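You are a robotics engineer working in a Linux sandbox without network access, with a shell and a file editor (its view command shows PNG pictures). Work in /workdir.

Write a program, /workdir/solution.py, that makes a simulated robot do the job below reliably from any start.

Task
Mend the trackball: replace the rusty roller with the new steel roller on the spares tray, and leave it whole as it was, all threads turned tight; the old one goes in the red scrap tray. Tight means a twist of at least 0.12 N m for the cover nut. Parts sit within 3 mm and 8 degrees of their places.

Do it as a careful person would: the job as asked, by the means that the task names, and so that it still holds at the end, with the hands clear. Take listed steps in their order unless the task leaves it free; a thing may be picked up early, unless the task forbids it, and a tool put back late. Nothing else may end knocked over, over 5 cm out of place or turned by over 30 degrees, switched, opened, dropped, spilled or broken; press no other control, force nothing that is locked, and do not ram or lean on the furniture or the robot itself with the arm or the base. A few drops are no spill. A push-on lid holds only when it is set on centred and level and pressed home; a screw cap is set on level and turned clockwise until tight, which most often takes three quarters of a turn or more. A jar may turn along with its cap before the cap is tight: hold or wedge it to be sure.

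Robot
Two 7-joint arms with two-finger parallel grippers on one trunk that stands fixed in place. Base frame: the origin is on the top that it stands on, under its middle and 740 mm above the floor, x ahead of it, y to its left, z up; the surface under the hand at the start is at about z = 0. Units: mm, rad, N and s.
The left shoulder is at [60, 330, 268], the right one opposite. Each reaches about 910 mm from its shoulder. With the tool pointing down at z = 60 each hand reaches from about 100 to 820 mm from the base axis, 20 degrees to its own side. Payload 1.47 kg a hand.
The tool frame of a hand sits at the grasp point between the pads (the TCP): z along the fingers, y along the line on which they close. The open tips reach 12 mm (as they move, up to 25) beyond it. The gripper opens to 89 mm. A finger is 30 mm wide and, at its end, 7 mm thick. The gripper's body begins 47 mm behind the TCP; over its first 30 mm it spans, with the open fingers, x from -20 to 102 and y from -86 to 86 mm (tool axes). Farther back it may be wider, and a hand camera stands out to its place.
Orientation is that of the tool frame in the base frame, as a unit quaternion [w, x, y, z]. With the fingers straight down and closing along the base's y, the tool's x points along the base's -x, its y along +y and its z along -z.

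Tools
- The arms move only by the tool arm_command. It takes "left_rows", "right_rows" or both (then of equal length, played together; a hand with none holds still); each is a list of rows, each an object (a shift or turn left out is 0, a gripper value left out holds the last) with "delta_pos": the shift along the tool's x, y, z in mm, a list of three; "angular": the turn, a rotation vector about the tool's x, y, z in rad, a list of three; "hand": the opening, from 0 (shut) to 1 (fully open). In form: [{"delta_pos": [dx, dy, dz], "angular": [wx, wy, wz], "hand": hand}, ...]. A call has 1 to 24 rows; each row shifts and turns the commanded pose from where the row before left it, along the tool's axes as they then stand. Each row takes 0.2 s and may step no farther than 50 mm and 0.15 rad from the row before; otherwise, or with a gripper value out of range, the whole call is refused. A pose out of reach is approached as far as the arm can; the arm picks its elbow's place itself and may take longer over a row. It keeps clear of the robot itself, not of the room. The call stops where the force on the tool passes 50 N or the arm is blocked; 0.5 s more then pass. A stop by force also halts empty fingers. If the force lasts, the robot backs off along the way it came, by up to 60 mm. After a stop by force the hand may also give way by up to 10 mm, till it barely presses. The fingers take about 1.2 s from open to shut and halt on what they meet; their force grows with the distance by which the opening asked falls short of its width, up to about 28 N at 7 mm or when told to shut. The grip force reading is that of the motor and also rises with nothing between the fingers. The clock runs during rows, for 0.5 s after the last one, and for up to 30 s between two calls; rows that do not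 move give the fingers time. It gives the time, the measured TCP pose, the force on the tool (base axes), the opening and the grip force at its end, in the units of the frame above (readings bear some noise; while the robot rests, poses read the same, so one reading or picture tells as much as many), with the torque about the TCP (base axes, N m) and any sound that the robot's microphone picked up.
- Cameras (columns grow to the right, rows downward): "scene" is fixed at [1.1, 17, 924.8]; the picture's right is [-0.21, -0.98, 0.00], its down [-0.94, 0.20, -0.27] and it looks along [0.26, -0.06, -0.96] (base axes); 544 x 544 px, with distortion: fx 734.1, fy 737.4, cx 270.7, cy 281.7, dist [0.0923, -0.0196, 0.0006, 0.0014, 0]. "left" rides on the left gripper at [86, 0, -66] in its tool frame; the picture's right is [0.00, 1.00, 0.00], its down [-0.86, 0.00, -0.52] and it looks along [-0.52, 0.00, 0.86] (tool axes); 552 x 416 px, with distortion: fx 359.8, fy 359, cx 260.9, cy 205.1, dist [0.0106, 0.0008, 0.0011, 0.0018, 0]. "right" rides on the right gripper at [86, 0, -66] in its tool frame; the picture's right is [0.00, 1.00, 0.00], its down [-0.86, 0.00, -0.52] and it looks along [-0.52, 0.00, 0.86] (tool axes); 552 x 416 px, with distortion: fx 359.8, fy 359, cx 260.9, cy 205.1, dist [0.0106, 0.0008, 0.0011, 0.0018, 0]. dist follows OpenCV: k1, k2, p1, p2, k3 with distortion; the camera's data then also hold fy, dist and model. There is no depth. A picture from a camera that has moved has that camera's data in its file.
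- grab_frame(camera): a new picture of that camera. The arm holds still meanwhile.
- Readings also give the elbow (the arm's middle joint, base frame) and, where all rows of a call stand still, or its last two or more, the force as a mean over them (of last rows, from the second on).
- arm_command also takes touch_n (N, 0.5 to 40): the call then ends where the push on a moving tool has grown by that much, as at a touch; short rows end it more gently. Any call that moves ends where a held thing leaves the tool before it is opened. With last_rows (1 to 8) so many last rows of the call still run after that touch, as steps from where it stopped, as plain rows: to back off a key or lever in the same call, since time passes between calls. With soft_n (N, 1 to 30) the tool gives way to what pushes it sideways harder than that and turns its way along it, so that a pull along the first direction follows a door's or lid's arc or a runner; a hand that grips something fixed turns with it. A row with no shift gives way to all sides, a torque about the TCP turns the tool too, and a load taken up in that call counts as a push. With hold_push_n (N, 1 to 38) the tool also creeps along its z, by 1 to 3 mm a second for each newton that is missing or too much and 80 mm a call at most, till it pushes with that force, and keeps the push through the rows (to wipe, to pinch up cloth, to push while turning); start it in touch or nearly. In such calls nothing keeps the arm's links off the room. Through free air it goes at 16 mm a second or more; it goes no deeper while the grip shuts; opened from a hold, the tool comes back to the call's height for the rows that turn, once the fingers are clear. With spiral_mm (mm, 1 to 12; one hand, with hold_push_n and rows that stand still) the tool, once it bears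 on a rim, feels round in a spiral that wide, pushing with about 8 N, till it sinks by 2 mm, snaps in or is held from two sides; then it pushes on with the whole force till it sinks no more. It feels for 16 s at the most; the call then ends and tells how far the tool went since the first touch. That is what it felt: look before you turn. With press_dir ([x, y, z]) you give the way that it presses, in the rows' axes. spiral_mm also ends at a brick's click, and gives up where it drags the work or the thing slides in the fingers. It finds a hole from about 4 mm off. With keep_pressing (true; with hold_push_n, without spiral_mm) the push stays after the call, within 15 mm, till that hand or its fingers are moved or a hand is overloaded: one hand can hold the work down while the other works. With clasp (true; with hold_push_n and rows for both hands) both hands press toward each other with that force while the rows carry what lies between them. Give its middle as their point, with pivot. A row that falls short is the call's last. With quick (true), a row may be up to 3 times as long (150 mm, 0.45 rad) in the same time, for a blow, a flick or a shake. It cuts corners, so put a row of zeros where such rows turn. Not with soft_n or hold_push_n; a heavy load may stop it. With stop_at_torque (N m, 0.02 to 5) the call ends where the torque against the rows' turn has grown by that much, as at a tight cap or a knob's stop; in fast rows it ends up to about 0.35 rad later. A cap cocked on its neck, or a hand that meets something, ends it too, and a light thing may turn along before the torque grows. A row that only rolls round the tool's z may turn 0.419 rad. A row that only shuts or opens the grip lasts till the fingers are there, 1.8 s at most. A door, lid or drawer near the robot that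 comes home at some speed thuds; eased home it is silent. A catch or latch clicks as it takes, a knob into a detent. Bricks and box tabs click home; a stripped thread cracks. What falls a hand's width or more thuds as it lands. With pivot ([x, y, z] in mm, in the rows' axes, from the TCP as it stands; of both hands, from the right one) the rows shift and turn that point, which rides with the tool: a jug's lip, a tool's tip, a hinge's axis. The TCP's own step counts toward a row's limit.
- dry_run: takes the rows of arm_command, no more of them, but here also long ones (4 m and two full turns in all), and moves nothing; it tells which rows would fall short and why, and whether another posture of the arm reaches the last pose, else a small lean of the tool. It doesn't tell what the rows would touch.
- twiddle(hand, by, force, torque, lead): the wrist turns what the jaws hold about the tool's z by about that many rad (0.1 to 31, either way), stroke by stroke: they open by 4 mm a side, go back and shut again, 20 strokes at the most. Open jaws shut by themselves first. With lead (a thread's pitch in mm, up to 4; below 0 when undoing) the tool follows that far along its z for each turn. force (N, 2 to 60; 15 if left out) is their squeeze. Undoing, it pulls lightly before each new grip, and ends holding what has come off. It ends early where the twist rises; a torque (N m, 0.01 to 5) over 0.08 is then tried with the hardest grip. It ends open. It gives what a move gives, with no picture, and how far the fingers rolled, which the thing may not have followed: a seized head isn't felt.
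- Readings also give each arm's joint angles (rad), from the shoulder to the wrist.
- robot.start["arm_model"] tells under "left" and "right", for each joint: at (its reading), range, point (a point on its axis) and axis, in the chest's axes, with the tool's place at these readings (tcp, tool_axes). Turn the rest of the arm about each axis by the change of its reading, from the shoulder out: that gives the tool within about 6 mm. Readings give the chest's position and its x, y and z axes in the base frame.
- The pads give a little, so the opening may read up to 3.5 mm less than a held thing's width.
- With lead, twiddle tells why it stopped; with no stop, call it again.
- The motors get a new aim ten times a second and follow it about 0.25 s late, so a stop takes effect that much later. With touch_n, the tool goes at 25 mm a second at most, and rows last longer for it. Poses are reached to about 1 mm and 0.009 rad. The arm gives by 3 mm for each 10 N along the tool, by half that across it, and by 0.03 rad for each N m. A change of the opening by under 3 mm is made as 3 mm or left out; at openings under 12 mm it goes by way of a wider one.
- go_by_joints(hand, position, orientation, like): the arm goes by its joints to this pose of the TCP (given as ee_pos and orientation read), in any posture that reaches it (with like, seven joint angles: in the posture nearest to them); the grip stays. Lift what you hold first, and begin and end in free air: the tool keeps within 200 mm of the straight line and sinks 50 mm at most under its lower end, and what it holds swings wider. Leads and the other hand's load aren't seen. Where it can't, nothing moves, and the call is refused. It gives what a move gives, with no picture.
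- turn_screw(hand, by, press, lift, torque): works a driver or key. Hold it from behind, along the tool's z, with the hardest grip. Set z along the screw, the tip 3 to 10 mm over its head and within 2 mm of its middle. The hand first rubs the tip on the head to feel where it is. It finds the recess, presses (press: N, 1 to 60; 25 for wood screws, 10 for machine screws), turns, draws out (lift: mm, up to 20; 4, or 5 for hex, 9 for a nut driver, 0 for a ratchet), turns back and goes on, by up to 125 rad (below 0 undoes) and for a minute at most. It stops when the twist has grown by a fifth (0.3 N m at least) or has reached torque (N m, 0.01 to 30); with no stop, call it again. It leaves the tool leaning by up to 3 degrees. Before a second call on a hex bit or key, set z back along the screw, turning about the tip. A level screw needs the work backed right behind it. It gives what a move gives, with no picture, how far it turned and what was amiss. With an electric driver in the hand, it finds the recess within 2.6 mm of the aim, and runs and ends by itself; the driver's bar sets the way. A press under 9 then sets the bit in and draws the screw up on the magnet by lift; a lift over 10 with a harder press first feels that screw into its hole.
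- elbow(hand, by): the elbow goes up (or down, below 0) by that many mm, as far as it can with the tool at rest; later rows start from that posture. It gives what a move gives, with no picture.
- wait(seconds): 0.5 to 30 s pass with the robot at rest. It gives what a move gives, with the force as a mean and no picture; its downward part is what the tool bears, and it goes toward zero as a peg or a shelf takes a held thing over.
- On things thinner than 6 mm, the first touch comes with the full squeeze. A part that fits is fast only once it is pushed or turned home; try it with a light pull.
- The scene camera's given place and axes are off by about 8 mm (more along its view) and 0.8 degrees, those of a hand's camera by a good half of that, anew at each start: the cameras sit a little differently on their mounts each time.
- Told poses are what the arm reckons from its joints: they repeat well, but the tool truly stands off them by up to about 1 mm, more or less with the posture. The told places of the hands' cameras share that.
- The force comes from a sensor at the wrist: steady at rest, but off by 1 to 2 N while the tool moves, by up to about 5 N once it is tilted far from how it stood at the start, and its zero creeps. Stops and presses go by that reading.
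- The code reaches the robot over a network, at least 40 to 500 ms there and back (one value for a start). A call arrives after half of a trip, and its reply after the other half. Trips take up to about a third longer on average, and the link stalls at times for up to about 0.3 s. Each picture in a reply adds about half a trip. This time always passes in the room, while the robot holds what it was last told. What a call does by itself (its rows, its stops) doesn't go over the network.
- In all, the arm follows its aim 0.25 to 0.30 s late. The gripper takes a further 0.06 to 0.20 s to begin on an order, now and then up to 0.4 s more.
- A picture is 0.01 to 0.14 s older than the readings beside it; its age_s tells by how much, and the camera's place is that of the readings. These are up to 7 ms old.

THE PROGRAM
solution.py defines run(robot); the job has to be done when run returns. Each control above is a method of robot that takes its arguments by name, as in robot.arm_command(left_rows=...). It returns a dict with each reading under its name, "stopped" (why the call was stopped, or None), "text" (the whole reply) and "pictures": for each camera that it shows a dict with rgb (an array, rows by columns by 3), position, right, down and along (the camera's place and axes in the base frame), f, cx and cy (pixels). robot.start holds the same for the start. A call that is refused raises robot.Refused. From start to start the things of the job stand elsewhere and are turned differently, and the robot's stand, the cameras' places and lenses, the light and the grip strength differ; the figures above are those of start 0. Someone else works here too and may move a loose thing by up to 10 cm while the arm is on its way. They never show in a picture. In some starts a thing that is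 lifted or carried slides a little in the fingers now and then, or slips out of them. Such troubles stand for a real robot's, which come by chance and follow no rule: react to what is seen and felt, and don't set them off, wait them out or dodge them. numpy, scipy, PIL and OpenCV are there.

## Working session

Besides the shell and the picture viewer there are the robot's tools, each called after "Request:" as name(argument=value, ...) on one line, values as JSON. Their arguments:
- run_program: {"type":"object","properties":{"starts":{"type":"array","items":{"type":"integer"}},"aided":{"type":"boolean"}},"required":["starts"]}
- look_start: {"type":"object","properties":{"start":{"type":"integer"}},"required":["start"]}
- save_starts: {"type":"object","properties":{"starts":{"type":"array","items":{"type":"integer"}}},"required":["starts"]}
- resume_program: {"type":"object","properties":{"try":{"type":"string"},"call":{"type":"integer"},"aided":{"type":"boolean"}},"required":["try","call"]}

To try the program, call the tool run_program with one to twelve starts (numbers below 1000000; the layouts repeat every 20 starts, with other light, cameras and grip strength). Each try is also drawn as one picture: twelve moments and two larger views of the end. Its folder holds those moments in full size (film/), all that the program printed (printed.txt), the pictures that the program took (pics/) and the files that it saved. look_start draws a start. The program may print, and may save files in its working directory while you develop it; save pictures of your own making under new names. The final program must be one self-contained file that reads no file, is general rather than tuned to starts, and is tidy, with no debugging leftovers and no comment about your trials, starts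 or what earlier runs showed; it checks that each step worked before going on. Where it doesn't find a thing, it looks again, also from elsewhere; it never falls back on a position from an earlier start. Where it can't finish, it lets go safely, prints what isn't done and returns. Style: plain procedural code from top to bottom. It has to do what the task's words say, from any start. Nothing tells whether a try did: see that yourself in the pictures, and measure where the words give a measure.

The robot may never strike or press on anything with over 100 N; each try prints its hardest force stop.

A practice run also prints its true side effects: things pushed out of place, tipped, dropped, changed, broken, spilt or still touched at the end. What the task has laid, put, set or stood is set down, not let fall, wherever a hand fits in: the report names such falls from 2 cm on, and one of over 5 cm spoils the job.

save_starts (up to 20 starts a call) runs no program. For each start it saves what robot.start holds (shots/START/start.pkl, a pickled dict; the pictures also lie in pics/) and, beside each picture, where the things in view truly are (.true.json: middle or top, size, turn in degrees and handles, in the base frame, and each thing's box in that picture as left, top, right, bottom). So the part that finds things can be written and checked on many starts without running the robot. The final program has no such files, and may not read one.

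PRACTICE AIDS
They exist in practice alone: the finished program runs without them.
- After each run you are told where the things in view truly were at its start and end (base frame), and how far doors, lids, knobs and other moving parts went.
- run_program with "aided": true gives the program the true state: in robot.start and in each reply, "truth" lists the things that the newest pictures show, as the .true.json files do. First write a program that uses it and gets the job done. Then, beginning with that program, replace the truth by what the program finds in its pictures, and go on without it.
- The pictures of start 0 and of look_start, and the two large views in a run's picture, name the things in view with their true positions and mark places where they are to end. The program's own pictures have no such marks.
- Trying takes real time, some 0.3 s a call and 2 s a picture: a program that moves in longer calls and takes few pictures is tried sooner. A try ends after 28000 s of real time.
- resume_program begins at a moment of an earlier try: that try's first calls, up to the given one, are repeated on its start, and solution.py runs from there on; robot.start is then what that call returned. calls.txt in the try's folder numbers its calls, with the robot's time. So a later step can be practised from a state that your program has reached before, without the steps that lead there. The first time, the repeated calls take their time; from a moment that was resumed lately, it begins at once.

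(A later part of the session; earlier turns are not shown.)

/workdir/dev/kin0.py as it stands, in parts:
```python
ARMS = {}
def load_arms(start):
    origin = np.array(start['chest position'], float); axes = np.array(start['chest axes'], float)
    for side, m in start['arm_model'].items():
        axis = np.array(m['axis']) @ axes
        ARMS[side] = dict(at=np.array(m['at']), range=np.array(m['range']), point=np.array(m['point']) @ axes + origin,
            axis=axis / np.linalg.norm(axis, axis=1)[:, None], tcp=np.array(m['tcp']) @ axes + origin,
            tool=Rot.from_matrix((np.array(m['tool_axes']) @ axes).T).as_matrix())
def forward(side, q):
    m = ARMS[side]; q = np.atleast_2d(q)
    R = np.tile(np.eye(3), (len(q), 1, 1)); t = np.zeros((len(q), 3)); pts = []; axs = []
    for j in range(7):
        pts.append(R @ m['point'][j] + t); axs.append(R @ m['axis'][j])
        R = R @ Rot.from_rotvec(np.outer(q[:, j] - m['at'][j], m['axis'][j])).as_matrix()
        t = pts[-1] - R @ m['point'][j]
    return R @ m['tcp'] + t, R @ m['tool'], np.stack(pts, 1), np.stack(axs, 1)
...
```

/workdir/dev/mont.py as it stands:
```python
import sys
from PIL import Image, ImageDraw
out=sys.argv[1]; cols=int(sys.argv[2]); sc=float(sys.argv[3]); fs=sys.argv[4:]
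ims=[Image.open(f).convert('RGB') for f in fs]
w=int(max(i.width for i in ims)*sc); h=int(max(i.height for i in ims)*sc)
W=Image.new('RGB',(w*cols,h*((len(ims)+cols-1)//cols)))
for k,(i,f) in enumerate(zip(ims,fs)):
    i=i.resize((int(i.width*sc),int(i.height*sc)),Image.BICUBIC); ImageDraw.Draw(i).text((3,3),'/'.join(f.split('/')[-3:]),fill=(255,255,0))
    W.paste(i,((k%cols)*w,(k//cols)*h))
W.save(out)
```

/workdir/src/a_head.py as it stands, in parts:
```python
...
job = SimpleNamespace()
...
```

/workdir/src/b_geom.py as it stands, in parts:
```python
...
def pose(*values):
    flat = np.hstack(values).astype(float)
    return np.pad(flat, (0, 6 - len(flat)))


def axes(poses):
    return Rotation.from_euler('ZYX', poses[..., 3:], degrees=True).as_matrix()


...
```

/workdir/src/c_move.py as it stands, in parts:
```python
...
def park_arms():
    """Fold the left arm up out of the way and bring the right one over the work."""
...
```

```bash
cd /workdir && ls && ls runs | tail -12 && cat src/a_head.py src/b_geom.py src/c_move.py && cat dev/collect.py
```

```text
dev
pics
runs
shots
solution.py
src
start0
014_start0
015_start0
015_start2
015_start3
015_start5
016_start2
017_start23
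017_start25
017_start29
017_start33
017_start35
017_start36
"""Mend the trackball with the right arm: open it, swap the rusty roller, close it again.

A pose is [x, y, z, yaw, pitch, roll] in the base frame (mm, degrees). The hand's pose is that of
its TCP with x toward its camera and z back up the tool, so an upright hand has no pitch or roll.
"""
from types import SimpleNamespace

import cv2
import numpy as np
from scipy.optimize import least_squares
from scipy.spatial.transform import Rotation

FLIP = np.array([1.0, -1.0, -1.0])  # hand axes <-> tool axes
SHOULDER = np.array([60.0, -330.0, 268.0])
MIDDLE = np.array([270.0, -70.0])  # well clear of the mast and of both arms' feet
MAP_X, MAP_Y = np.meshgrid(np.arange(0.0, 560, 2), np.arange(-480.0, 340, 2), indexing='ij')

job = SimpleNamespace()


class Trouble(Exception):
    """A step did not work out; it is tried again after a new look."""


# ---------------------------------------------------------------- poses

def pose(*values):
    flat = np.hstack(values).astype(float)
    return np.pad(flat, (0, 6 - len(flat)))


def axes(poses):
    return Rotation.from_euler('ZYX', poses[..., 3:], degrees=True).as_matrix()


def pose_of(position, matrix):
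    return pose(position, Rotation.from_matrix(matrix).as_euler('ZYX', degrees=True))


def compose(a, b):
    return pose_of(a[:3] + axes(a) @ b[:3], axes(a) @ axes(b))


def invert(a):
    return pose_of(-axes(a).T @ a[:3], axes(a).T)


def placed(poses, points):
    """Points of a body in the base frame, for one pose or for many."""
    return poses[..., None, :3] + points @ np.swapaxes(axes(poses), -1, -2)


def raised(a, by):
    return a + pose(0, 0, by)


def toward(degrees):
    return np.stack([np.cos(np.radians(degrees)), np.sin(np.radians(degrees)), 0 * degrees], -1)


def wrap(degrees, period=360):
    return (degrees + period / 2) % period - period / 2


def bearing(a):
    return np.degrees(np.arctan2(a[..., 1] - SHOULDER[1], a[..., 0] - SHOULDER[0]))


def distance(a, b):
    return np.hypot(a[..., 0] - b[..., 0], a[..., 1] - b[..., 1])


# ---------------------------------------------------------------- moving

def hand():
    """The measured pose of the hand, with its yaw counted as the wrist is wound."""
    w, x, y, z = job.now['right_orientation']
    now = pose_of(job.now['right_ee_pos'], Rotation.from_quat([x, y, z, w]).as_matrix() * FLIP)
    wound = bearing(now) - np.degrees(job.now['right_joint angles'][6])
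    now[3] = wound + wrap(now[3] - wound)
    return now


def gap():
    return job.now['right_finger_gap']


def play(rows, **options):
    """Run rows and tell whether they were stopped."""
    for first in range(0, len(rows), 24):
        job.now = job.robot.arm_command(right_rows=rows[first:first + 24], **options)
        if job.now['stopped']:
            return True
    return False


def steps(path, step, turn):
    """Poses along a path, at most step mm and turn degrees apart."""
    poses = [path[0]]
    for a, b in zip(path, path[1:]):
        count = max(np.linalg.norm(b[:3] - a[:3]) / step, np.abs(b[3:] - a[3:]).sum() / turn)
        if count > 1e-6:
            poses.extend(np.linspace(a, b, int(np.ceil(count)) + 1)[1:])
    return np.array(poses)


def rows_along(path, step, turn=8.0):
    poses = steps(path, step, turn)
    return [dict(delta_pos=(FLIP * (axes(a).T @ (b[:3] - a[:3]))).tolist(),
                 angular=(FLIP * Rotation.from_matrix(axes(a).T @ axes(b)).as_rotvec()).tolist())
            for a, b in zip(poses, poses[1:])]


def move(goal, step=20, **options):
    """Go straight to a pose near by."""
    now = hand()
    goal = pose(goal[:3], now[3] + wrap(goal[3] - now[3]), goal[4:])
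    return play(rows_along([now, goal], step) or [{}], **options)


def jaws(opening):
    play([dict(hand=min(1.0, opening / 89))])


def hand_points():
    """Points on the outside of the fingers, the gripper, its camera and the wrist."""
    half = gap() / 2
    fingers = [[x, side * (half + out), z] for x in (-15, 15) for side in (-1, 1)
               for out, z in ((7, -25), (16, 0), (32, 25))]
    body = [[x, side * (half + 42), z] for x in (-22, 30) for side in (-1, 1) for z in (47, 110)]
    camera = [[x, y, z] for x in (65, 104) for y in (-25, 25) for z in (47, 95)]
    wrist = [toward(a) * 55 + [0, 0, z] for a in np.arange(0, 360, 45) for z in (170, 250, 310)]
    return np.array(fingers + body + camera + wrist, float)


def headroom(points):
    """The distance of points from the tall things: the leaflet, the mast and the arms' feet."""
    z = points[..., 2]
    edge, slant = job.leaflet
    ahead = edge + slant * points[..., 1] + 0.36 * np.minimum(z, 265) - points[..., 0]
    mast = distance(points, np.zeros(2)) - np.where(z < 200, 62, 40)
    feet = np.hypot(points[..., 0] - SHOULDER[0], np.abs(points[..., 1]) + SHOULDER[1])
    feet = np.maximum(feet - np.where(z < 20, 66, 58), z - 340)
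    return np.minimum(np.maximum(ahead, z - 265), np.minimum(mast, feet))


def wrist_room(poses):
    """How far the arm is from being folded shut at these poses (mm at the wrist)."""
    up = axes(poses)[..., 2]
    arm = poses[..., :3] + 247 * up - SHOULDER
    along = (arm * up).sum(-1)
    across = np.linalg.norm(arm - along[..., None] * up, axis=-1)
    return np.hypot(along, across - 76) - 140


def fits(poses):
    """Whether the arm can take these poses with the hand and its load clear of tall things."""
    points = placed(poses, np.vstack([hand_points(), job.load]))
    return ((headroom(points).min(-1) > 6) & (wrist_room(poses) > 0)
            & (np.abs(wrap(poses[..., 3] - bearing(poses))) < 150))


def in_reach(path):
    return 'short' not in job.robot.dry_run(right_rows=rows_along(path, 400, 60) or [{}])['text']


def route(goal, height):
    """A clear path up to a height, across and down to the goal, or None."""
    now = hand()
    goal = pose(goal[:3], bearing(goal) + wrap(goal[3] - bearing(goal)), goal[4:])
    for z in (height, height + 60, 200, 320):
        start, end = raised(now, max(0, z - now[2])), raised(goal, max(0, z - goal[2]))
        middle = pose(MIDDLE, max(start[2], end[2]))
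        for vias in ([], [pose(middle[:3], (start[3] + end[3]) / 2)],
                     [pose(middle[:3], start[3]), pose(middle[:3], end[3])]):
            path = [now, start, *vias, end, goal]
            if fits(steps(path[1:-1], 15, 8)).all():
                return path
    return None


def travel(goals, height, descent=0, step=30):
    """Go above the first of the goals from which the hand can also sink by descent; return it."""
    for goal in goals:
        if not fits(np.array([goal, raised(goal, descent)])).all():
            continue
        path = route(raised(goal, descent), height)
        if path is not None and in_reach(path + [raised(path[-1], -descent)]):
            if play(rows_along(path, step) + [{}]):
                raise Trouble('the arm was stopped on its way')
            return goal
    raise Trouble('no way to get there')


def park_arms():
    """Fold the left arm up out of the way and bring the right one over the work."""
    for side, goal, joints in (('left', pose(351, 330, 470, 0), [0, -0.5, 0, 1.8, 0, 1.84, 0]),
                               ('right', pose(337, -97, 320, 40), [0.7, -0.4, 0, 2.2, 0, 1.34, 0])):
        if side == 'left':
            joints[6] = float(np.copysign(2.5, job.now['left_joint angles'][6]))
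            goal[3] = -np.degrees(joints[6])
        x, y, z, w = Rotation.from_matrix(axes(goal) * FLIP).as_quat()
        job.now = job.robot.go_by_joints(hand=side, position=goal[:3].tolist(),
                                         orientation=[w, x, y, z], like=joints)


import pickle
np.set_printoptions(precision=1, suppress=True, linewidth=200)
def log(*a):
    with open('log.txt', 'a') as f: print(*a, file=f)
SHOTS = []
def shot(tag):
    r = job.robot.grab_frame(camera='right')
    SHOTS.append(dict(tag=tag, pic=r['pictures']['right'], truth=r.get('truth'), hand=hand(), gap=gap()))
    log(tag, job.now['time_s'], hand(), job.now['right_joint angles'], job.now['right_elbow'])
    return r['truth']
def viewpoint(target, heading, pitch, away):
    h = pose(0, 0, 0, heading, pitch)
    h[:3] = target[:3] - axes(h) @ (np.array([86, 0, 66]) + away * np.array([-0.47, 0, -0.883]))
    return h
def run(robot):
    job.robot, job.now, job.load, job.leaflet = robot, robot.start, np.zeros((0, 3)), (340, 0)
    park_arms()
    T = list(robot.start['truth'])
    for k, g in enumerate([pose(330, -250, 320, 0, -20), pose(330, -40, 320, 0, -20), pose(330, 170, 320, 0, -20), pose(200, 30, 320, 70, -10), pose(200, -170, 320, 70, -10)]):
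        travel([g], 320, step=45); T += shot(f's{k}')
    t = {t['name']: t for t in T}
    L = t['leaflet']; a = L['yaw'] + 90
    e = np.array(L['centre']) - 96.5 * toward(np.float64(a)); s = -np.tan(np.radians(a))
    job.leaflet = (e[0] - s * e[1], s)
    c = pose(t['trackball cover']['centre'][:2], 38)
    b = bearing(c)
    for k, (hs, pitch, away) in enumerate([((-120, -100, -80, -60), 0, 230), ((-40, -20), -20, 230), ((40, 20, 0), 5, 210), ((120, 100, 80, 60, 40), 0, 230)]):
        try:
            travel([viewpoint(c, b + h, pitch, away) for h in hs], 110, step=45); shot(f'c{k}')
        except Trouble as e: log('c', k, e)
    c = pose(t['steel roller']['centre']); b = bearing(c)
    for k, hs in enumerate([(-50, -30, -10, -70), (50, 30, 70, 10)]):
        try:
            travel([viewpoint(c, b + h, p, away) for away in (170, 220) for p in (-10, 0, 15) for h in hs], 110, step=45); shot(f'r{k}')
        except Trouble as e: log('r', k, e)
    c = pose(t['scrap tray']['centre']); b = bearing(c)
    travel([viewpoint(c, b + h, -10, 220) for h in (0, 30, -30, 60)], 110, step=45); shot('t')
    travel([pose(300, -20, 250, 0, 45)], 200); shot('mast')
    pickle.dump(SHOTS, open('shots.pkl', 'wb'))
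```

```bash
cd /workdir && for s in 25 29 33 35 36 23; do echo == $s; ls runs/017_start$s; cat runs/017_start$s/log.txt | cut -c1-250 | head -20; cut -c1-220 runs/017_start$s/calls.txt | head -30; done
```

```text
== 25
calls.txt
film
film.png
log.txt
pics
printed.txt
solution.py
s0 8.3 [ 330.3 -250.   319.7    0.1  -20.1   -0.1] [0.393, -0.993, -0.003, 2.627, -0.145, 1.185, 0.422] [-140.1, -413.0, 472.0]
s1 11.4 [329.6 -39.8 321.1   0.  -20.    0. ] [0.414, -0.518, 0.452, 2.295, -0.044, 1.082, 0.855] [-44.0, -351.0, 545.9]
1 1.3 s go_by_joints
2 5.1 s go_by_joints
3 5.4 s dry_run
4 8.3 s arm_command
5 8.6 s grab_frame
6 9.1 s dry_run
7 11.4 s arm_command
8 11.7 s grab_frame
9 12.2 s dry_run
10 14.3 s arm_command
== 29
calls.txt
film
film.png
log.txt
pics
printed.txt
solution.py
s0 9.3 [ 330.3 -250.4  319.8   -0.1  -20.     0.1] [0.375, -0.993, 0.005, 2.627, -0.129, 1.183, 0.41] [-142.0, -409.1, 471.8]
s1 12.8 [329.3 -39.2 319.9  -0.  -20.1   0. ] [0.417, -0.518, 0.454, 2.3, -0.047, 1.077, 0.862] [-45.2, -350.9, 546.1]
1 2.2 s go_by_joints
2 6.0 s go_by_joints
3 6.4 s dry_run
4 9.3 s arm_command
5 9.7 s grab_frame
6 10.3 s dry_run
7 12.8 s arm_command
8 13.2 s grab_frame
9 13.7 s dry_run
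== 33
calls.txt
film
film.png
log.txt
pics
printed.txt
solution.py
s0 8.9 [ 329.9 -249.5  319.9   -0.1  -19.6    0. ] [0.389, -0.986, 0.0, 2.621, -0.138, 1.192, 0.421] [-139.1, -412.2, 474.1]
s1 11.5 [329.  -39.6 320.2  -0.1 -20.3   0. ] [0.408, -0.522, 0.459, 2.3, -0.042, 1.079, 0.857] [-45.9, -349.8, 546.0]
1 2.5 s go_by_joints
2 6.3 s go_by_joints
3 6.4 s dry_run
4 8.9 s arm_command
5 9.0 s grab_frame
6 9.3 s dry_run
7 11.5 s arm_command
8 11.7 s grab_frame
9 11.8 s dry_run
== 35
calls.txt
film
film.png
log.txt
pics
printed.txt
solution.py
s0 9.1 [ 330.9 -249.7  319.     0.2  -19.7    0.2] [0.398, -0.986, -0.012, 2.623, -0.143, 1.185, 0.417] [-137.9, -414.1, 472.9]
s1 11.9 [329.7 -40.4 319.6   0.1 -20.   -0. ] [0.419, -0.518, 0.447, 2.302, -0.045, 1.077, 0.855] [-43.9, -352.2, 545.9]
1 2.4 s go_by_joints
2 6.3 s go_by_joints
3 6.5 s dry_run
4 9.1 s arm_command
5 9.3 s grab_frame
6 9.6 s dry_run
7 11.9 s arm_command
8 12.1 s grab_frame
9 12.4 s dry_run
== 36
calls.txt
film
film.png
log.txt
pics
printed.txt
solution.py
s0 8.8 [ 329.4 -249.7  319.8    0.3  -20.2   -0.2] [0.396, -0.998, -0.003, 2.63, -0.147, 1.185, 0.422] [-140.7, -413.9, 471.2]
s1 11.5 [330.6 -39.7 321.4  -0.  -20.    0.2] [0.415, -0.517, 0.449, 2.297, -0.044, 1.079, 0.855] [-43.9, -351.0, 546.0]
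1 2.1 s go_by_joints
2 5.8 s go_by_joints
3 6.0 s dry_run
4 8.8 s arm_command
5 9.0 s grab_frame
6 9.4 s dry_run
7 11.5 s arm_command
8 11.8 s grab_frame
9 12.1 s dry_run
== 23
calls.txt
film
film.png
log.txt
pics
printed.txt
solution.py
s0 8.6 [ 330.5 -250.1  319.8    0.1  -20.     0.3] [0.389, -0.993, -0.005, 2.627, -0.138, 1.183, 0.414] [-141.0, -411.9, 471.9]
s1 11.2 [330.3 -39.4 319.3  -0.3 -19.8  -0.1] [0.403, -0.513, 0.461, 2.295, -0.042, 1.08, 0.859] [-44.1, -349.1, 545.9]
s2 14.2 [331.9 168.9 317.4  -1.1 -20.3   2.1] [0.227, 0.34, 1.15, 1.627, -0.672, 1.309, 1.51] [164.1, -257.0, 537.1]
s3 18.0 [199.2  29.5 325.3  70.6  -8.   -0.6] [0.419, -0.553, 0.609, 2.204, 0.346, 1.279, -0.335] [-59.1, -350.0, 540.0]
s4 20.4 [ 199.3 -169.9  320.    70.3  -10.2   -0.1] [0.478, -1.122, 0.145, 2.59, 0.241, 1.529, -0.667] [-158.0, -435.0, 441.8]
c0 25.6 [293.  -95.5 175.  -71.7  -0.1   0.1] [-0.405, -0.885, 1.049, 2.543, 0.78, 1.26, 1.386] [-115.1, -204.9, 474.1]
c1 29.6 [258.7 -78.4 174.4   8.7 -19.8   0.4] [0.157, -0.967, 0.927, 2.808, 0.67, 0.857, 0.354] [-167.0, -324.0, 460.0]
c2 33.8 [285.8 -50.2 155.7  88.7   5.4  -0.3] [0.155, -0.297, 0.747, 2.475, 0.168, 0.965, -0.777] [6.0, -302.1, 560.1]
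c3 37.4 [263.  -70.2 175.1 168.8  -0.3  -0.2] [0.49, -0.45, 0.396, 2.601, 0.213, 0.97, -2.217] [-24.0, -352.1, 553.0]
r0 43.4 [ 165.6 -237.   127.5    7.2   14.9   -0.1] [-0.042, -1.154, 0.614, 3.002, 0.564, 1.527, -0.079] [-189.0, -288.9, 426.1]
r1 47.5 [ 100.8 -194.6  127.7  107.3   14.8    0.1] [0.789, -1.216, 0.716, 3.014, 0.473, 1.459, -0.956] [-148.1, -490.9, 407.1]
t 51.0 [310.4 162.1 140.1  63.2  -9.9  -0. ] [-1.065, -0.504, 2.068, 1.995, 0.628, 0.805, -0.428] [21.1, -165.1, 512.0]
1 2.3 s go_by_joints
2 5.9 s go_by_joints
3 6.1 s dry_run
4 8.6 s arm_command
5 8.8 s grab_frame
6 9.1 s dry_run
7 11.2 s arm_command
8 11.4 s grab_frame
9 11.7 s dry_run
10 14.2 s arm_command
11 14.4 s grab_frame
12 14.7 s dry_run
13 18.0 s arm_command
14 18.2 s grab_frame
15 18.4 s dry_run
16 20.4 s arm_command
17 20.6 s grab_frame
18 20.9 s dry_run
19 25.6 s arm_command
20 25.8 s grab_frame
21 26.1 s dry_run
22 29.6 s arm_command
23 29.8 s grab_frame
24 30.1 s dry_run
25 33.8 s arm_command
26 34.0 s grab_frame
27 34.2 s dry_run
28 37.4 s arm_command
29 37.6 s grab_frame
30 37.9 s dry_run
```

View /workdir/runs/017_start25/film.png

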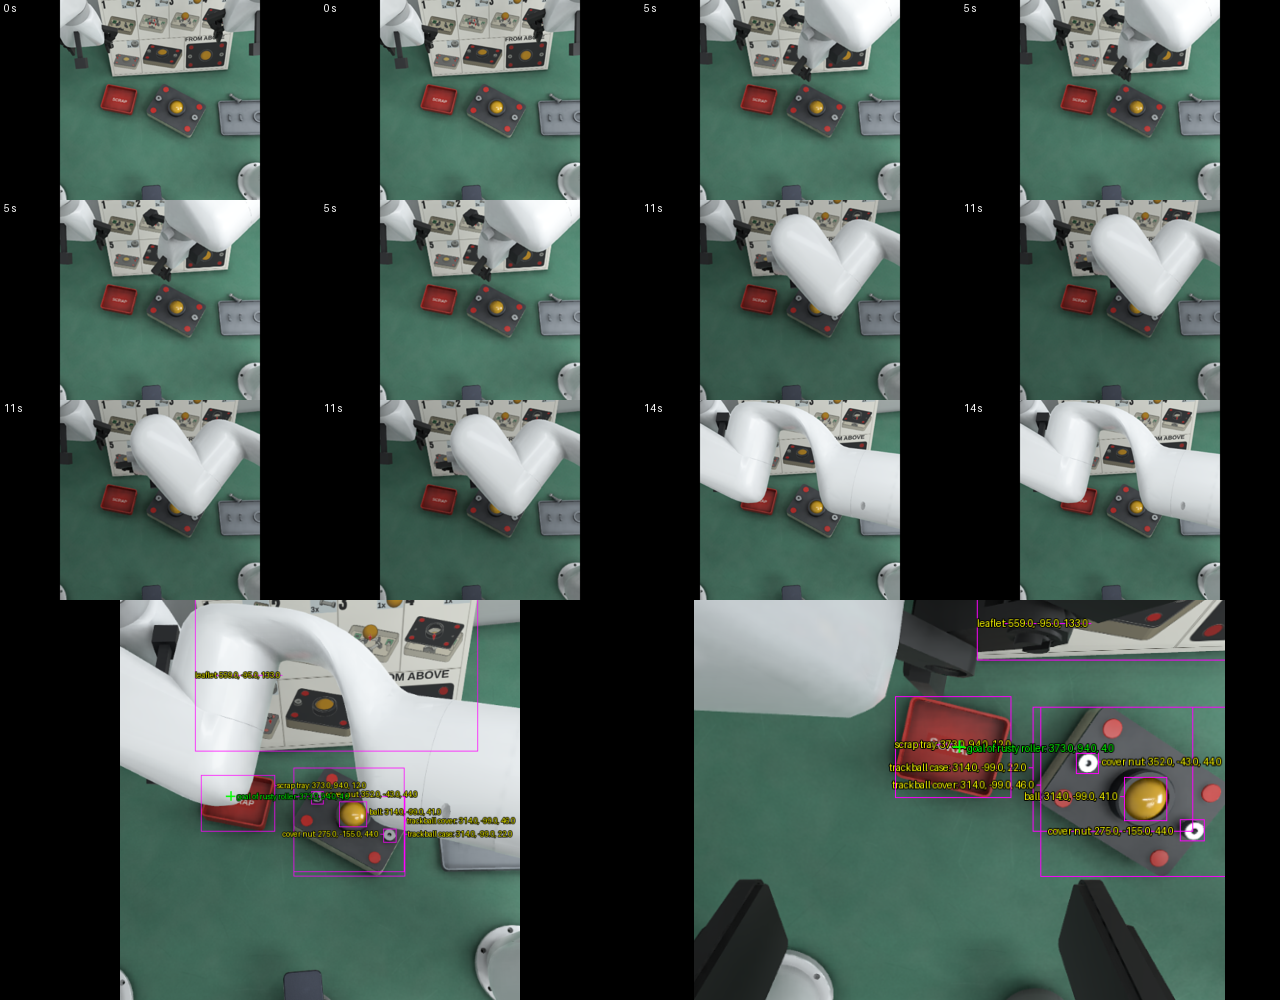

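```bash
cd /workdir && cat dev/kin0.py; for s in 25 29; do cat runs/017_start$s/printed.txt | tail -5; done
```

```text
ARMS = {}
def load_arms(start):
    origin = np.array(start['chest position'], float); axes = np.array(start['chest axes'], float)
    for side, m in start['arm_model'].items():
        axis = np.array(m['axis']) @ axes
        ARMS[side] = dict(at=np.array(m['at']), range=np.array(m['range']), point=np.array(m['point']) @ axes + origin,
            axis=axis / np.linalg.norm(axis, axis=1)[:, None], tcp=np.array(m['tcp']) @ axes + origin,
            tool=Rot.from_matrix((np.array(m['tool_axes']) @ axes).T).as_matrix())
def forward(side, q):
    m = ARMS[side]; q = np.atleast_2d(q)
    R = np.tile(np.eye(3), (len(q), 1, 1)); t = np.zeros((len(q), 3)); pts = []; axs = []
    for j in range(7):
        pts.append(R @ m['point'][j] + t); axs.append(R @ m['axis'][j])
        R = R @ Rot.from_rotvec(np.outer(q[:, j] - m['at'][j], m['axis'][j])).as_matrix()
        t = pts[-1] - R @ m['point'][j]
    return R @ m['tcp'] + t, R @ m['tool'], np.stack(pts, 1), np.stack(axs, 1)
def inverse(side, p, R, q, n=40):
    lo, hi = ARMS[side]['range'].T
    q = np.array(q, float)
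    for _ in range(n):
        tp, tR, pts, axs = forward(side, q)
        e = np.hstack([(p - tp) / 200, Rot.from_matrix(R @ tR.transpose(0, 2, 1)).as_rotvec()])
        J = np.concatenate([np.cross(axs, tp[:, None] - pts) / 200, axs], 2)
        dq = (J @ np.linalg.solve(J.transpose(0, 2, 1) @ J + 1e-3 * np.eye(6), e[..., None]))[..., 0]
        q = np.clip(q + dq / np.maximum(1, np.abs(dq).max(1) / 0.5)[:, None], lo, hi)
    return q, np.abs(e).max(1) < 2e-3
def quat(R):
    x, y, z, w = Rot.from_matrix(R).as_quat(); return [w, x, y, z]
def cam_to(deg, pitch=0.0):
    return down(deg + 180, pitch)
def by_joints(robot, h, q):
    p, R, _, _ = forward(h, q)
    r = note(robot.go_by_joints(hand=h, position=p[0].tolist(), orientation=quat(R[0]), like=list(map(float, q))))
    S["aim"] = pose() if h == "left" else (p[0], R[0]); state("joints")
    return r
def brief(r, h='right'):
    print('     q', r[h + '_joint angles'], 'elbow', r[h + '_elbow'], 'turn', r.get(h + " joints allow a turn about the tool's z of"))
    travel([g], 320, step=45); T += shot(f's{k}')
    ~~~~~~^^^^^^^^^^^^^^^^^^^
  File "solution.py", line 190, in travel
    raise Trouble('the arm was stopped on its way')
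<run_path>.Trouble: the arm was stopped on its way
    travel([g], 320, step=45); T += shot(f's{k}')
    ~~~~~~^^^^^^^^^^^^^^^^^^^
  File "solution.py", line 192, in travel
    raise Trouble('no way to get there')
<run_path>.Trouble: no way to get there
```

```bash
cd /workdir && python -c "
import pickle, numpy as np
for s in range(20):
    st=pickle.load(open(f'shots/{s}/start.pkl','rb'))
    print(s, st['left_ee_pos'], st['left_orientation'], st['left_joint angles'], st['right_ee_pos'], st['chest position'])
"; ls runs/017_start25/film runs/017_start25/pics; cat runs/017_start25/printed.txt | head -30
```

```text
0 [379.4, 96.3, 310.5] [0.0, 0.0, 1.0, 0.0] [0.764, -0.284, -0.115, 2.094, -0.033, 1.33, -2.48] [337.9, -197.9, 353.3] [0.1, -0.1, 268.1]
1 [530.1, 74.9, 272.6] [-0.001, 0.0, 1.0, 0.0] [0.173, 0.209, 0.363, 1.669, -0.077, 1.279, -2.592] [418.7, -349.9, 271.2] [-0.1, -0.0, 268.0]
2 [462.5, 0.8, 307.7] [0.001, 0.0, 1.0, -0.001] [0.511, 0.141, 0.19, 1.644, -0.026, 1.356, -2.436] [426.6, -331.8, 294.8] [0.0, -0.2, 268.0]
3 [377.2, 102.9, 353.3] [0.0, -0.001, 1.0, -0.001] [0.757, -0.298, -0.113, 1.984, -0.031, 1.452, -2.489] [417.1, -200.6, 301.7] [0.0, 0.2, 267.9]
4 [422.7, 189.5, 269.2] [0.0, -0.001, 1.0, 0.0] [0.436, -0.295, -0.059, 2.224, -0.017, 1.213, -2.754] [376.3, -110.5, 349.2] [-0.0, -0.1, 267.8]
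5 [450.7, 107.1, 272.2] [-0.001, 0.001, 1.0, 0.0] [0.489, -0.089, 0.028, 2.012, 0.003, 1.22, -2.627] [430.3, -316.2, 259.2] [-0.1, 0.1, 267.9]
6 [446.1, 122.6, 252.6] [0.0, 0.0, 1.0, 0.0] [0.511, -0.119, -0.017, 2.1, -0.002, 1.159, -2.646] [388.9, -249.8, 341.4] [0.1, -0.1, 267.9]
7 [389.6, 40.5, 337.8] [0.0, -0.001, 1.0, 0.0] [0.707, -0.136, 0.012, 1.874, 0.002, 1.403, -2.423] [380.9, -262.7, 292.6] [0.0, 0.1, 267.8]
8 [462.9, -12.9, 327.8] [0.0, 0.0, 1.0, 0.0] [0.599, 0.176, 0.12, 1.539, -0.021, 1.426, -2.421] [367.5, -333.3, 330.5] [-0.0, -0.0, 268.0]
9 [499.4, 106.7, 257.4] [-0.001, -0.002, 1.0, 0.0] [0.152, 0.063, 0.328, 1.885, -0.021, 1.197, -2.651] [419.7, -194.5, 304.6] [0.0, -0.1, 268.2]
10 [422.6, 188.5, 276.1] [-0.001, -0.001, 1.0, 0.002] [0.81, -0.321, -0.384, 2.203, -0.129, 1.244, -2.655] [431.2, -168.2, 256.4] [-0.0, 0.2, 267.9]
11 [397.2, 478.5, 339.1] [0.0, 0.0, 1.0, 0.0] [-0.991, -0.424, 0.457, 2.087, 0.185, 1.442, 2.548] [462.9, -23.6, 289.8] [-0.1, -0.1, 268.1]
12 [362.3, 475.5, 320.2] [0.0, -0.001, 1.0, -0.001] [-0.702, -0.501, 0.195, 2.236, 0.096, 1.4, 2.597] [461.7, 30.6, 275.9] [0.0, -0.1, 268.0]
13 [390.1, 35.9, 289.4] [0.001, -0.001, 1.0, -0.001] [0.565, -0.124, 0.154, 1.998, 0.019, 1.265, -2.428] [331.5, -399.5, 349.0] [-0.0, 0.1, 268.0]
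14 [518.1, 9.6, 315.0] [0.0, 0.0, 1.0, 0.001] [0.272, 0.311, 0.421, 1.424, -0.127, 1.436, -2.45] [435.6, -369.9, 258.3] [0.1, -0.0, 268.1]
15 [502.0, 95.2, 263.8] [0.0, 0.0, 1.0, 0.0] [0.161, 0.086, 0.34, 1.841, -0.031, 1.22, -2.63] [419.6, -329.9, 286.0] [-0.0, -0.3, 268.0]
16 [390.3, 34.0, 282.5] [0.0, -0.001, 1.0, 0.0] [0.641, -0.117, 0.086, 2.012, 0.01, 1.246, -2.417] [362.0, -288.2, 329.3] [0.0, 0.1, 268.3]
17 [462.2, -20.8, 313.6] [0.0, 0.0, 1.0, 0.0] [0.557, 0.194, 0.183, 1.56, -0.035, 1.391, -2.4] [397.7, -429.0, 339.5] [-0.1, -0.1, 268.1]
18 [368.1, 133.7, 345.3] [0.001, -0.001, 1.0, 0.0] [0.693, -0.384, -0.099, 2.08, -0.038, 1.442, -2.536] [377.9, -267.0, 307.3] [0.0, 0.1, 268.1]
19 [459.7, 52.3, 256.9] [-0.001, 0.0, 1.0, 0.001] [0.485, 0.04, 0.124, 1.909, -0.005, 1.194, -2.529] [443.7, -364.3, 300.6] [-0.1, -0.0, 267.9]
runs/017_start25/film:
00_0s.png
01_0s.png
02_5s.png
03_5s.png
04_5s.png
05_5s.png
06_11s.png
07_11s.png
08_11s.png
09_11s.png
10_14s.png
11_14s.png

runs/017_start25/pics:
000_left.json
000_left.png
000_right.json
000_right.png
000_scene.json
000_scene.png
006_right.json
006_right.png
010_right.json
010_right.png
Traceback (most recent call last):
  File "solution.py", line 226, in run
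    travel([g], 320, step=45); T += shot(f's{k}')
    ~~~~~~^^^^^^^^^^^^^^^^^^^
  File "solution.py", line 190, in travel
    raise Trouble('the arm was stopped on its way')
<run_path>.Trouble: the arm was stopped on its way
```

```bash
cd /workdir && python dev/mont.py /tmp/m.png 3 0.8 runs/017_start25/pics/000_scene.png runs/017_start25/film/01_0s.png runs/017_start25/film/03_5s.png runs/017_start29/pics/000_scene.png runs/017_start29/film/03*.png runs/017_start29/film/11*.png; ls runs/017_start29/film
```

```text
00_0s.png
01_0s.png
02_6s.png
03_6s.png
04_6s.png
05_6s.png
06_13s.png
07_13s.png
08_13s.png
09_13s.png
10_14s.png
11_14s.png
```

View /tmp/m.png

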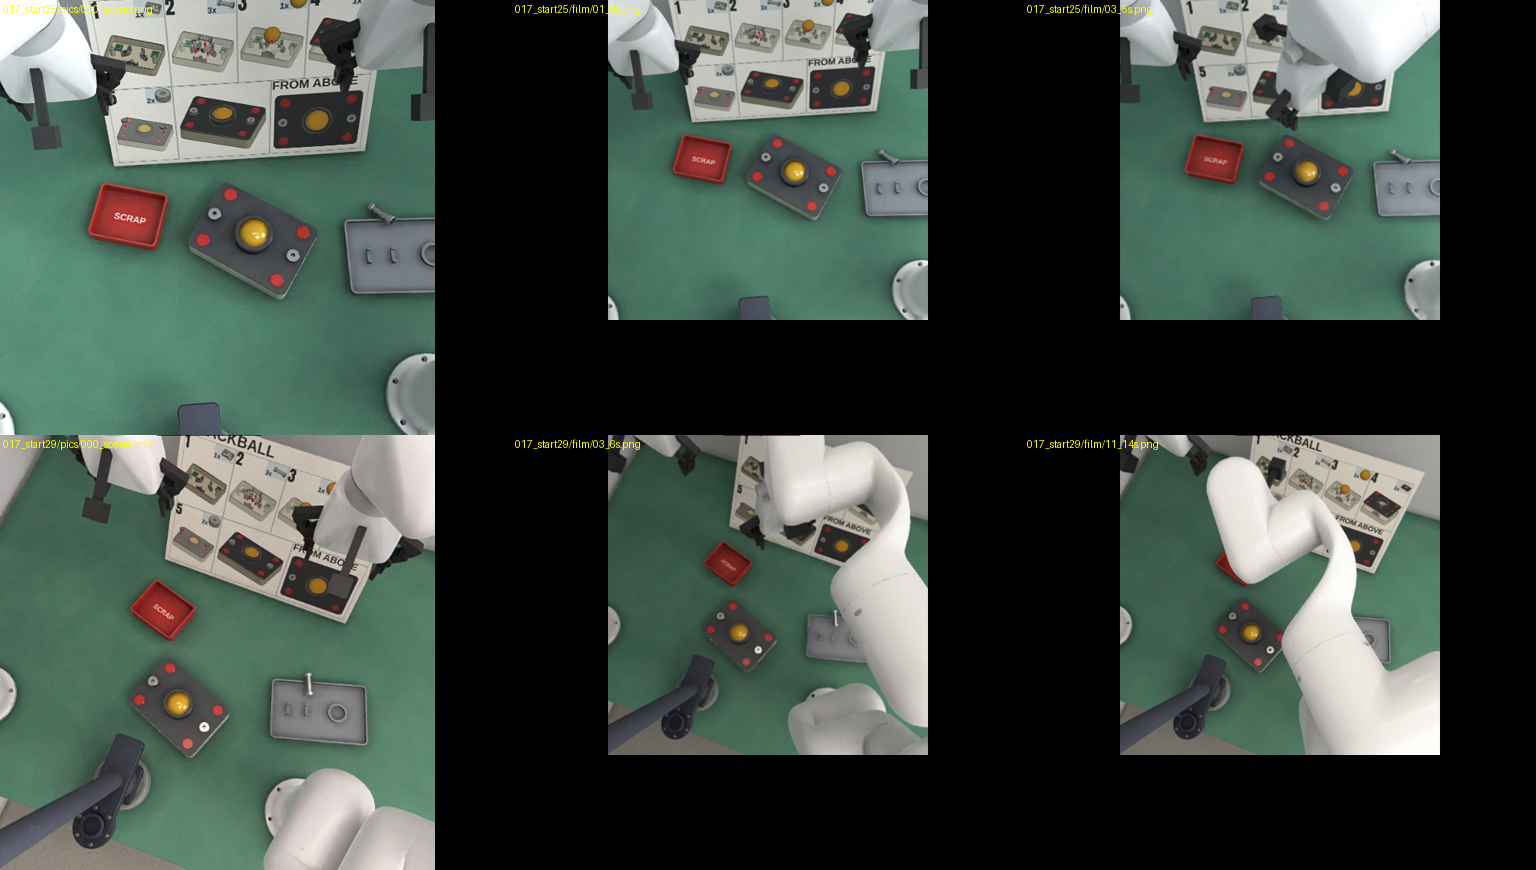

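```bash
cd /workdir && cat > /tmp/fk.py <<'E'
import pickle, numpy as np
from scipy.spatial.transform import Rotation as Rot
exec(open('dev/kin0.py').read().split('def quat')[0])
np.set_printoptions(precision=1, suppress=True, linewidth=200)
st=pickle.load(open('shots/5/start.pkl','rb')); load_arms(st)
FLIP=np.array([1,-1,-1.])
for side,q in (('left',[0,-0.5,0,1.8,0,1.84,-2.5]),('left',[0,-0.5,0,1.8,0,1.84,2.5]),('left',[0,-0.7,0,1.6,0,2.24,-2.5]),('left',[0,-0.8,0,1.8,0,2.14,-2.5]),('left',[0,-0.9,0,2.0,0,2.04,-2.5]),('right',[0.7,-0.4,0,2.2,0,1.34,0])):
    p,R,pts,_=forward(side,q)
    print(side,q,p[0],Rot.from_matrix(R[0]*FLIP).as_euler('ZYX',degrees=True)); print(pts[0].tolist().__repr__()[:0], np.round(pts[0]).tolist())
print(ARMS['left']['range'])
E
python /tmp/fk.py
```

```text
left [0, -0.5, 0, 1.8, 0, 1.84, -2.5] [351.1 330.1 469.8] [-143.2    0.1    0.1]
 [[60.0, 330.0, 268.0], [60.0, 330.0, 268.0], [-81.0, 330.0, 525.0], [-34.0, 330.0, 550.0], [275.0, 330.0, 716.0], [275.0, 330.0, 716.0], [351.0, 330.0, 620.0]]
left [0, -0.5, 0, 1.8, 0, 1.84, 2.5] [351.2 330.2 469.8] [143.2   0.1  -0.1]
 [[60.0, 330.0, 268.0], [60.0, 330.0, 268.0], [-81.0, 330.0, 525.0], [-34.0, 330.0, 550.0], [275.0, 330.0, 716.0], [275.0, 330.0, 716.0], [351.0, 330.0, 620.0]]
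left [0, -0.7, 0, 1.6, 0, 2.24, -2.5] [207.8 330.1 552.7] [-143.2    0.1    0.1]
 [[60.0, 330.0, 268.0], [60.0, 330.0, 268.0], [-129.0, 330.0, 492.0], [-89.0, 330.0, 526.0], [131.0, 330.0, 799.0], [131.0, 330.0, 799.0], [208.0, 330.0, 703.0]]
left [0, -0.8, 0, 1.8, 0, 2.14, -2.5] [209.  330.1 513.3] [-143.2    0.1    0.1]
 [[60.0, 330.0, 268.0], [60.0, 330.0, 268.0], [-150.0, 330.0, 472.0], [-114.0, 330.0, 510.0], [133.0, 330.0, 760.0], [133.0, 330.0, 760.0], [209.0, 330.0, 663.0]]
left [0, -0.9, 0, 2.0, 0, 2.04, -2.5] [209.5 330.1 468.9] [-143.2    0.1    0.1]
 [[60.0, 330.0, 268.0], [60.0, 330.0, 268.0], [-170.0, 330.0, 450.0], [-137.0, 330.0, 491.0], [133.0, 330.0, 716.0], [133.0, 330.0, 716.0], [209.0, 330.0, 619.0]]
right [0.7, -0.4, 0, 2.2, 0, 1.34, 0] [336.6 -96.7 309.2] [40.1 -0.1 -0. ]
 [[60.0, -330.0, 268.0], [60.0, -330.0, 268.0], [-27.0, -403.0, 538.0], [10.0, -372.0, 558.0], [278.0, -146.0, 556.0], [278.0, -146.0, 556.0], [336.0, -97.0, 459.0]]
[[-3.1  3.1]
 [-2.   2.1]
 [-3.1  3.1]
 [-0.1  3.2]
 [-3.1  3.1]
 [-1.7  3.1]
 [-3.1  3.1]]
```

```bash
cd /workdir && python - <<'E'
import re
s=open('src/c_move.py').read()
i=s.index('def park_arms')
s=s[:i]+'''def park_arms():
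    """Fold the left arm up out of the way and bring the right one over the work."""
    roll = float(np.copysign(2.5, job.now['left_joint angles'][6]))
    for side, goal, joints in (
            ('left', pose(281, 330, 503, np.degrees(roll)), [0, -0.64, 0, 1.75, 0, 2.03, roll]),
            ('right', pose(337, -97, 320, 40), [0.7, -0.4, 0, 2.2, 0, 1.34, 0])):
        x, y, z, w = Rotation.from_matrix(axes(goal) * FLIP).as_quat()
        job.now = job.robot.go_by_joints(hand=side, position=goal[:3].tolist(),
                                         orientation=[w, x, y, z], like=joints)


'''
open('src/c_move.py','w').write(s)
E
cat >> /tmp/fk.py <<'E'
p,R,pts,_=forward('left',[0,-0.64,0,1.75,0,2.03,-2.5]); print(p, Rot.from_matrix(R[0]*FLIP).as_euler('ZYX',degrees=True))
E
python /tmp/fk.py | tail -1; ls runs/017_start23/pics | grep png; python dev/mont.py /tmp/m.png 3 0.9 $(ls runs/017_start23/pics/0*_right.png | tail -12)
```

```text
[[275.7 330.1 509.3]] [-143.2    0.1    0.1]
000_left.png
000_right.png
000_scene.png
006_right.png
010_right.png
013_right.png
017_right.png
020_right.png
024_right.png
027_right.png
031_right.png
034_right.png
038_right.png
041_right.png
045_right.png
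```

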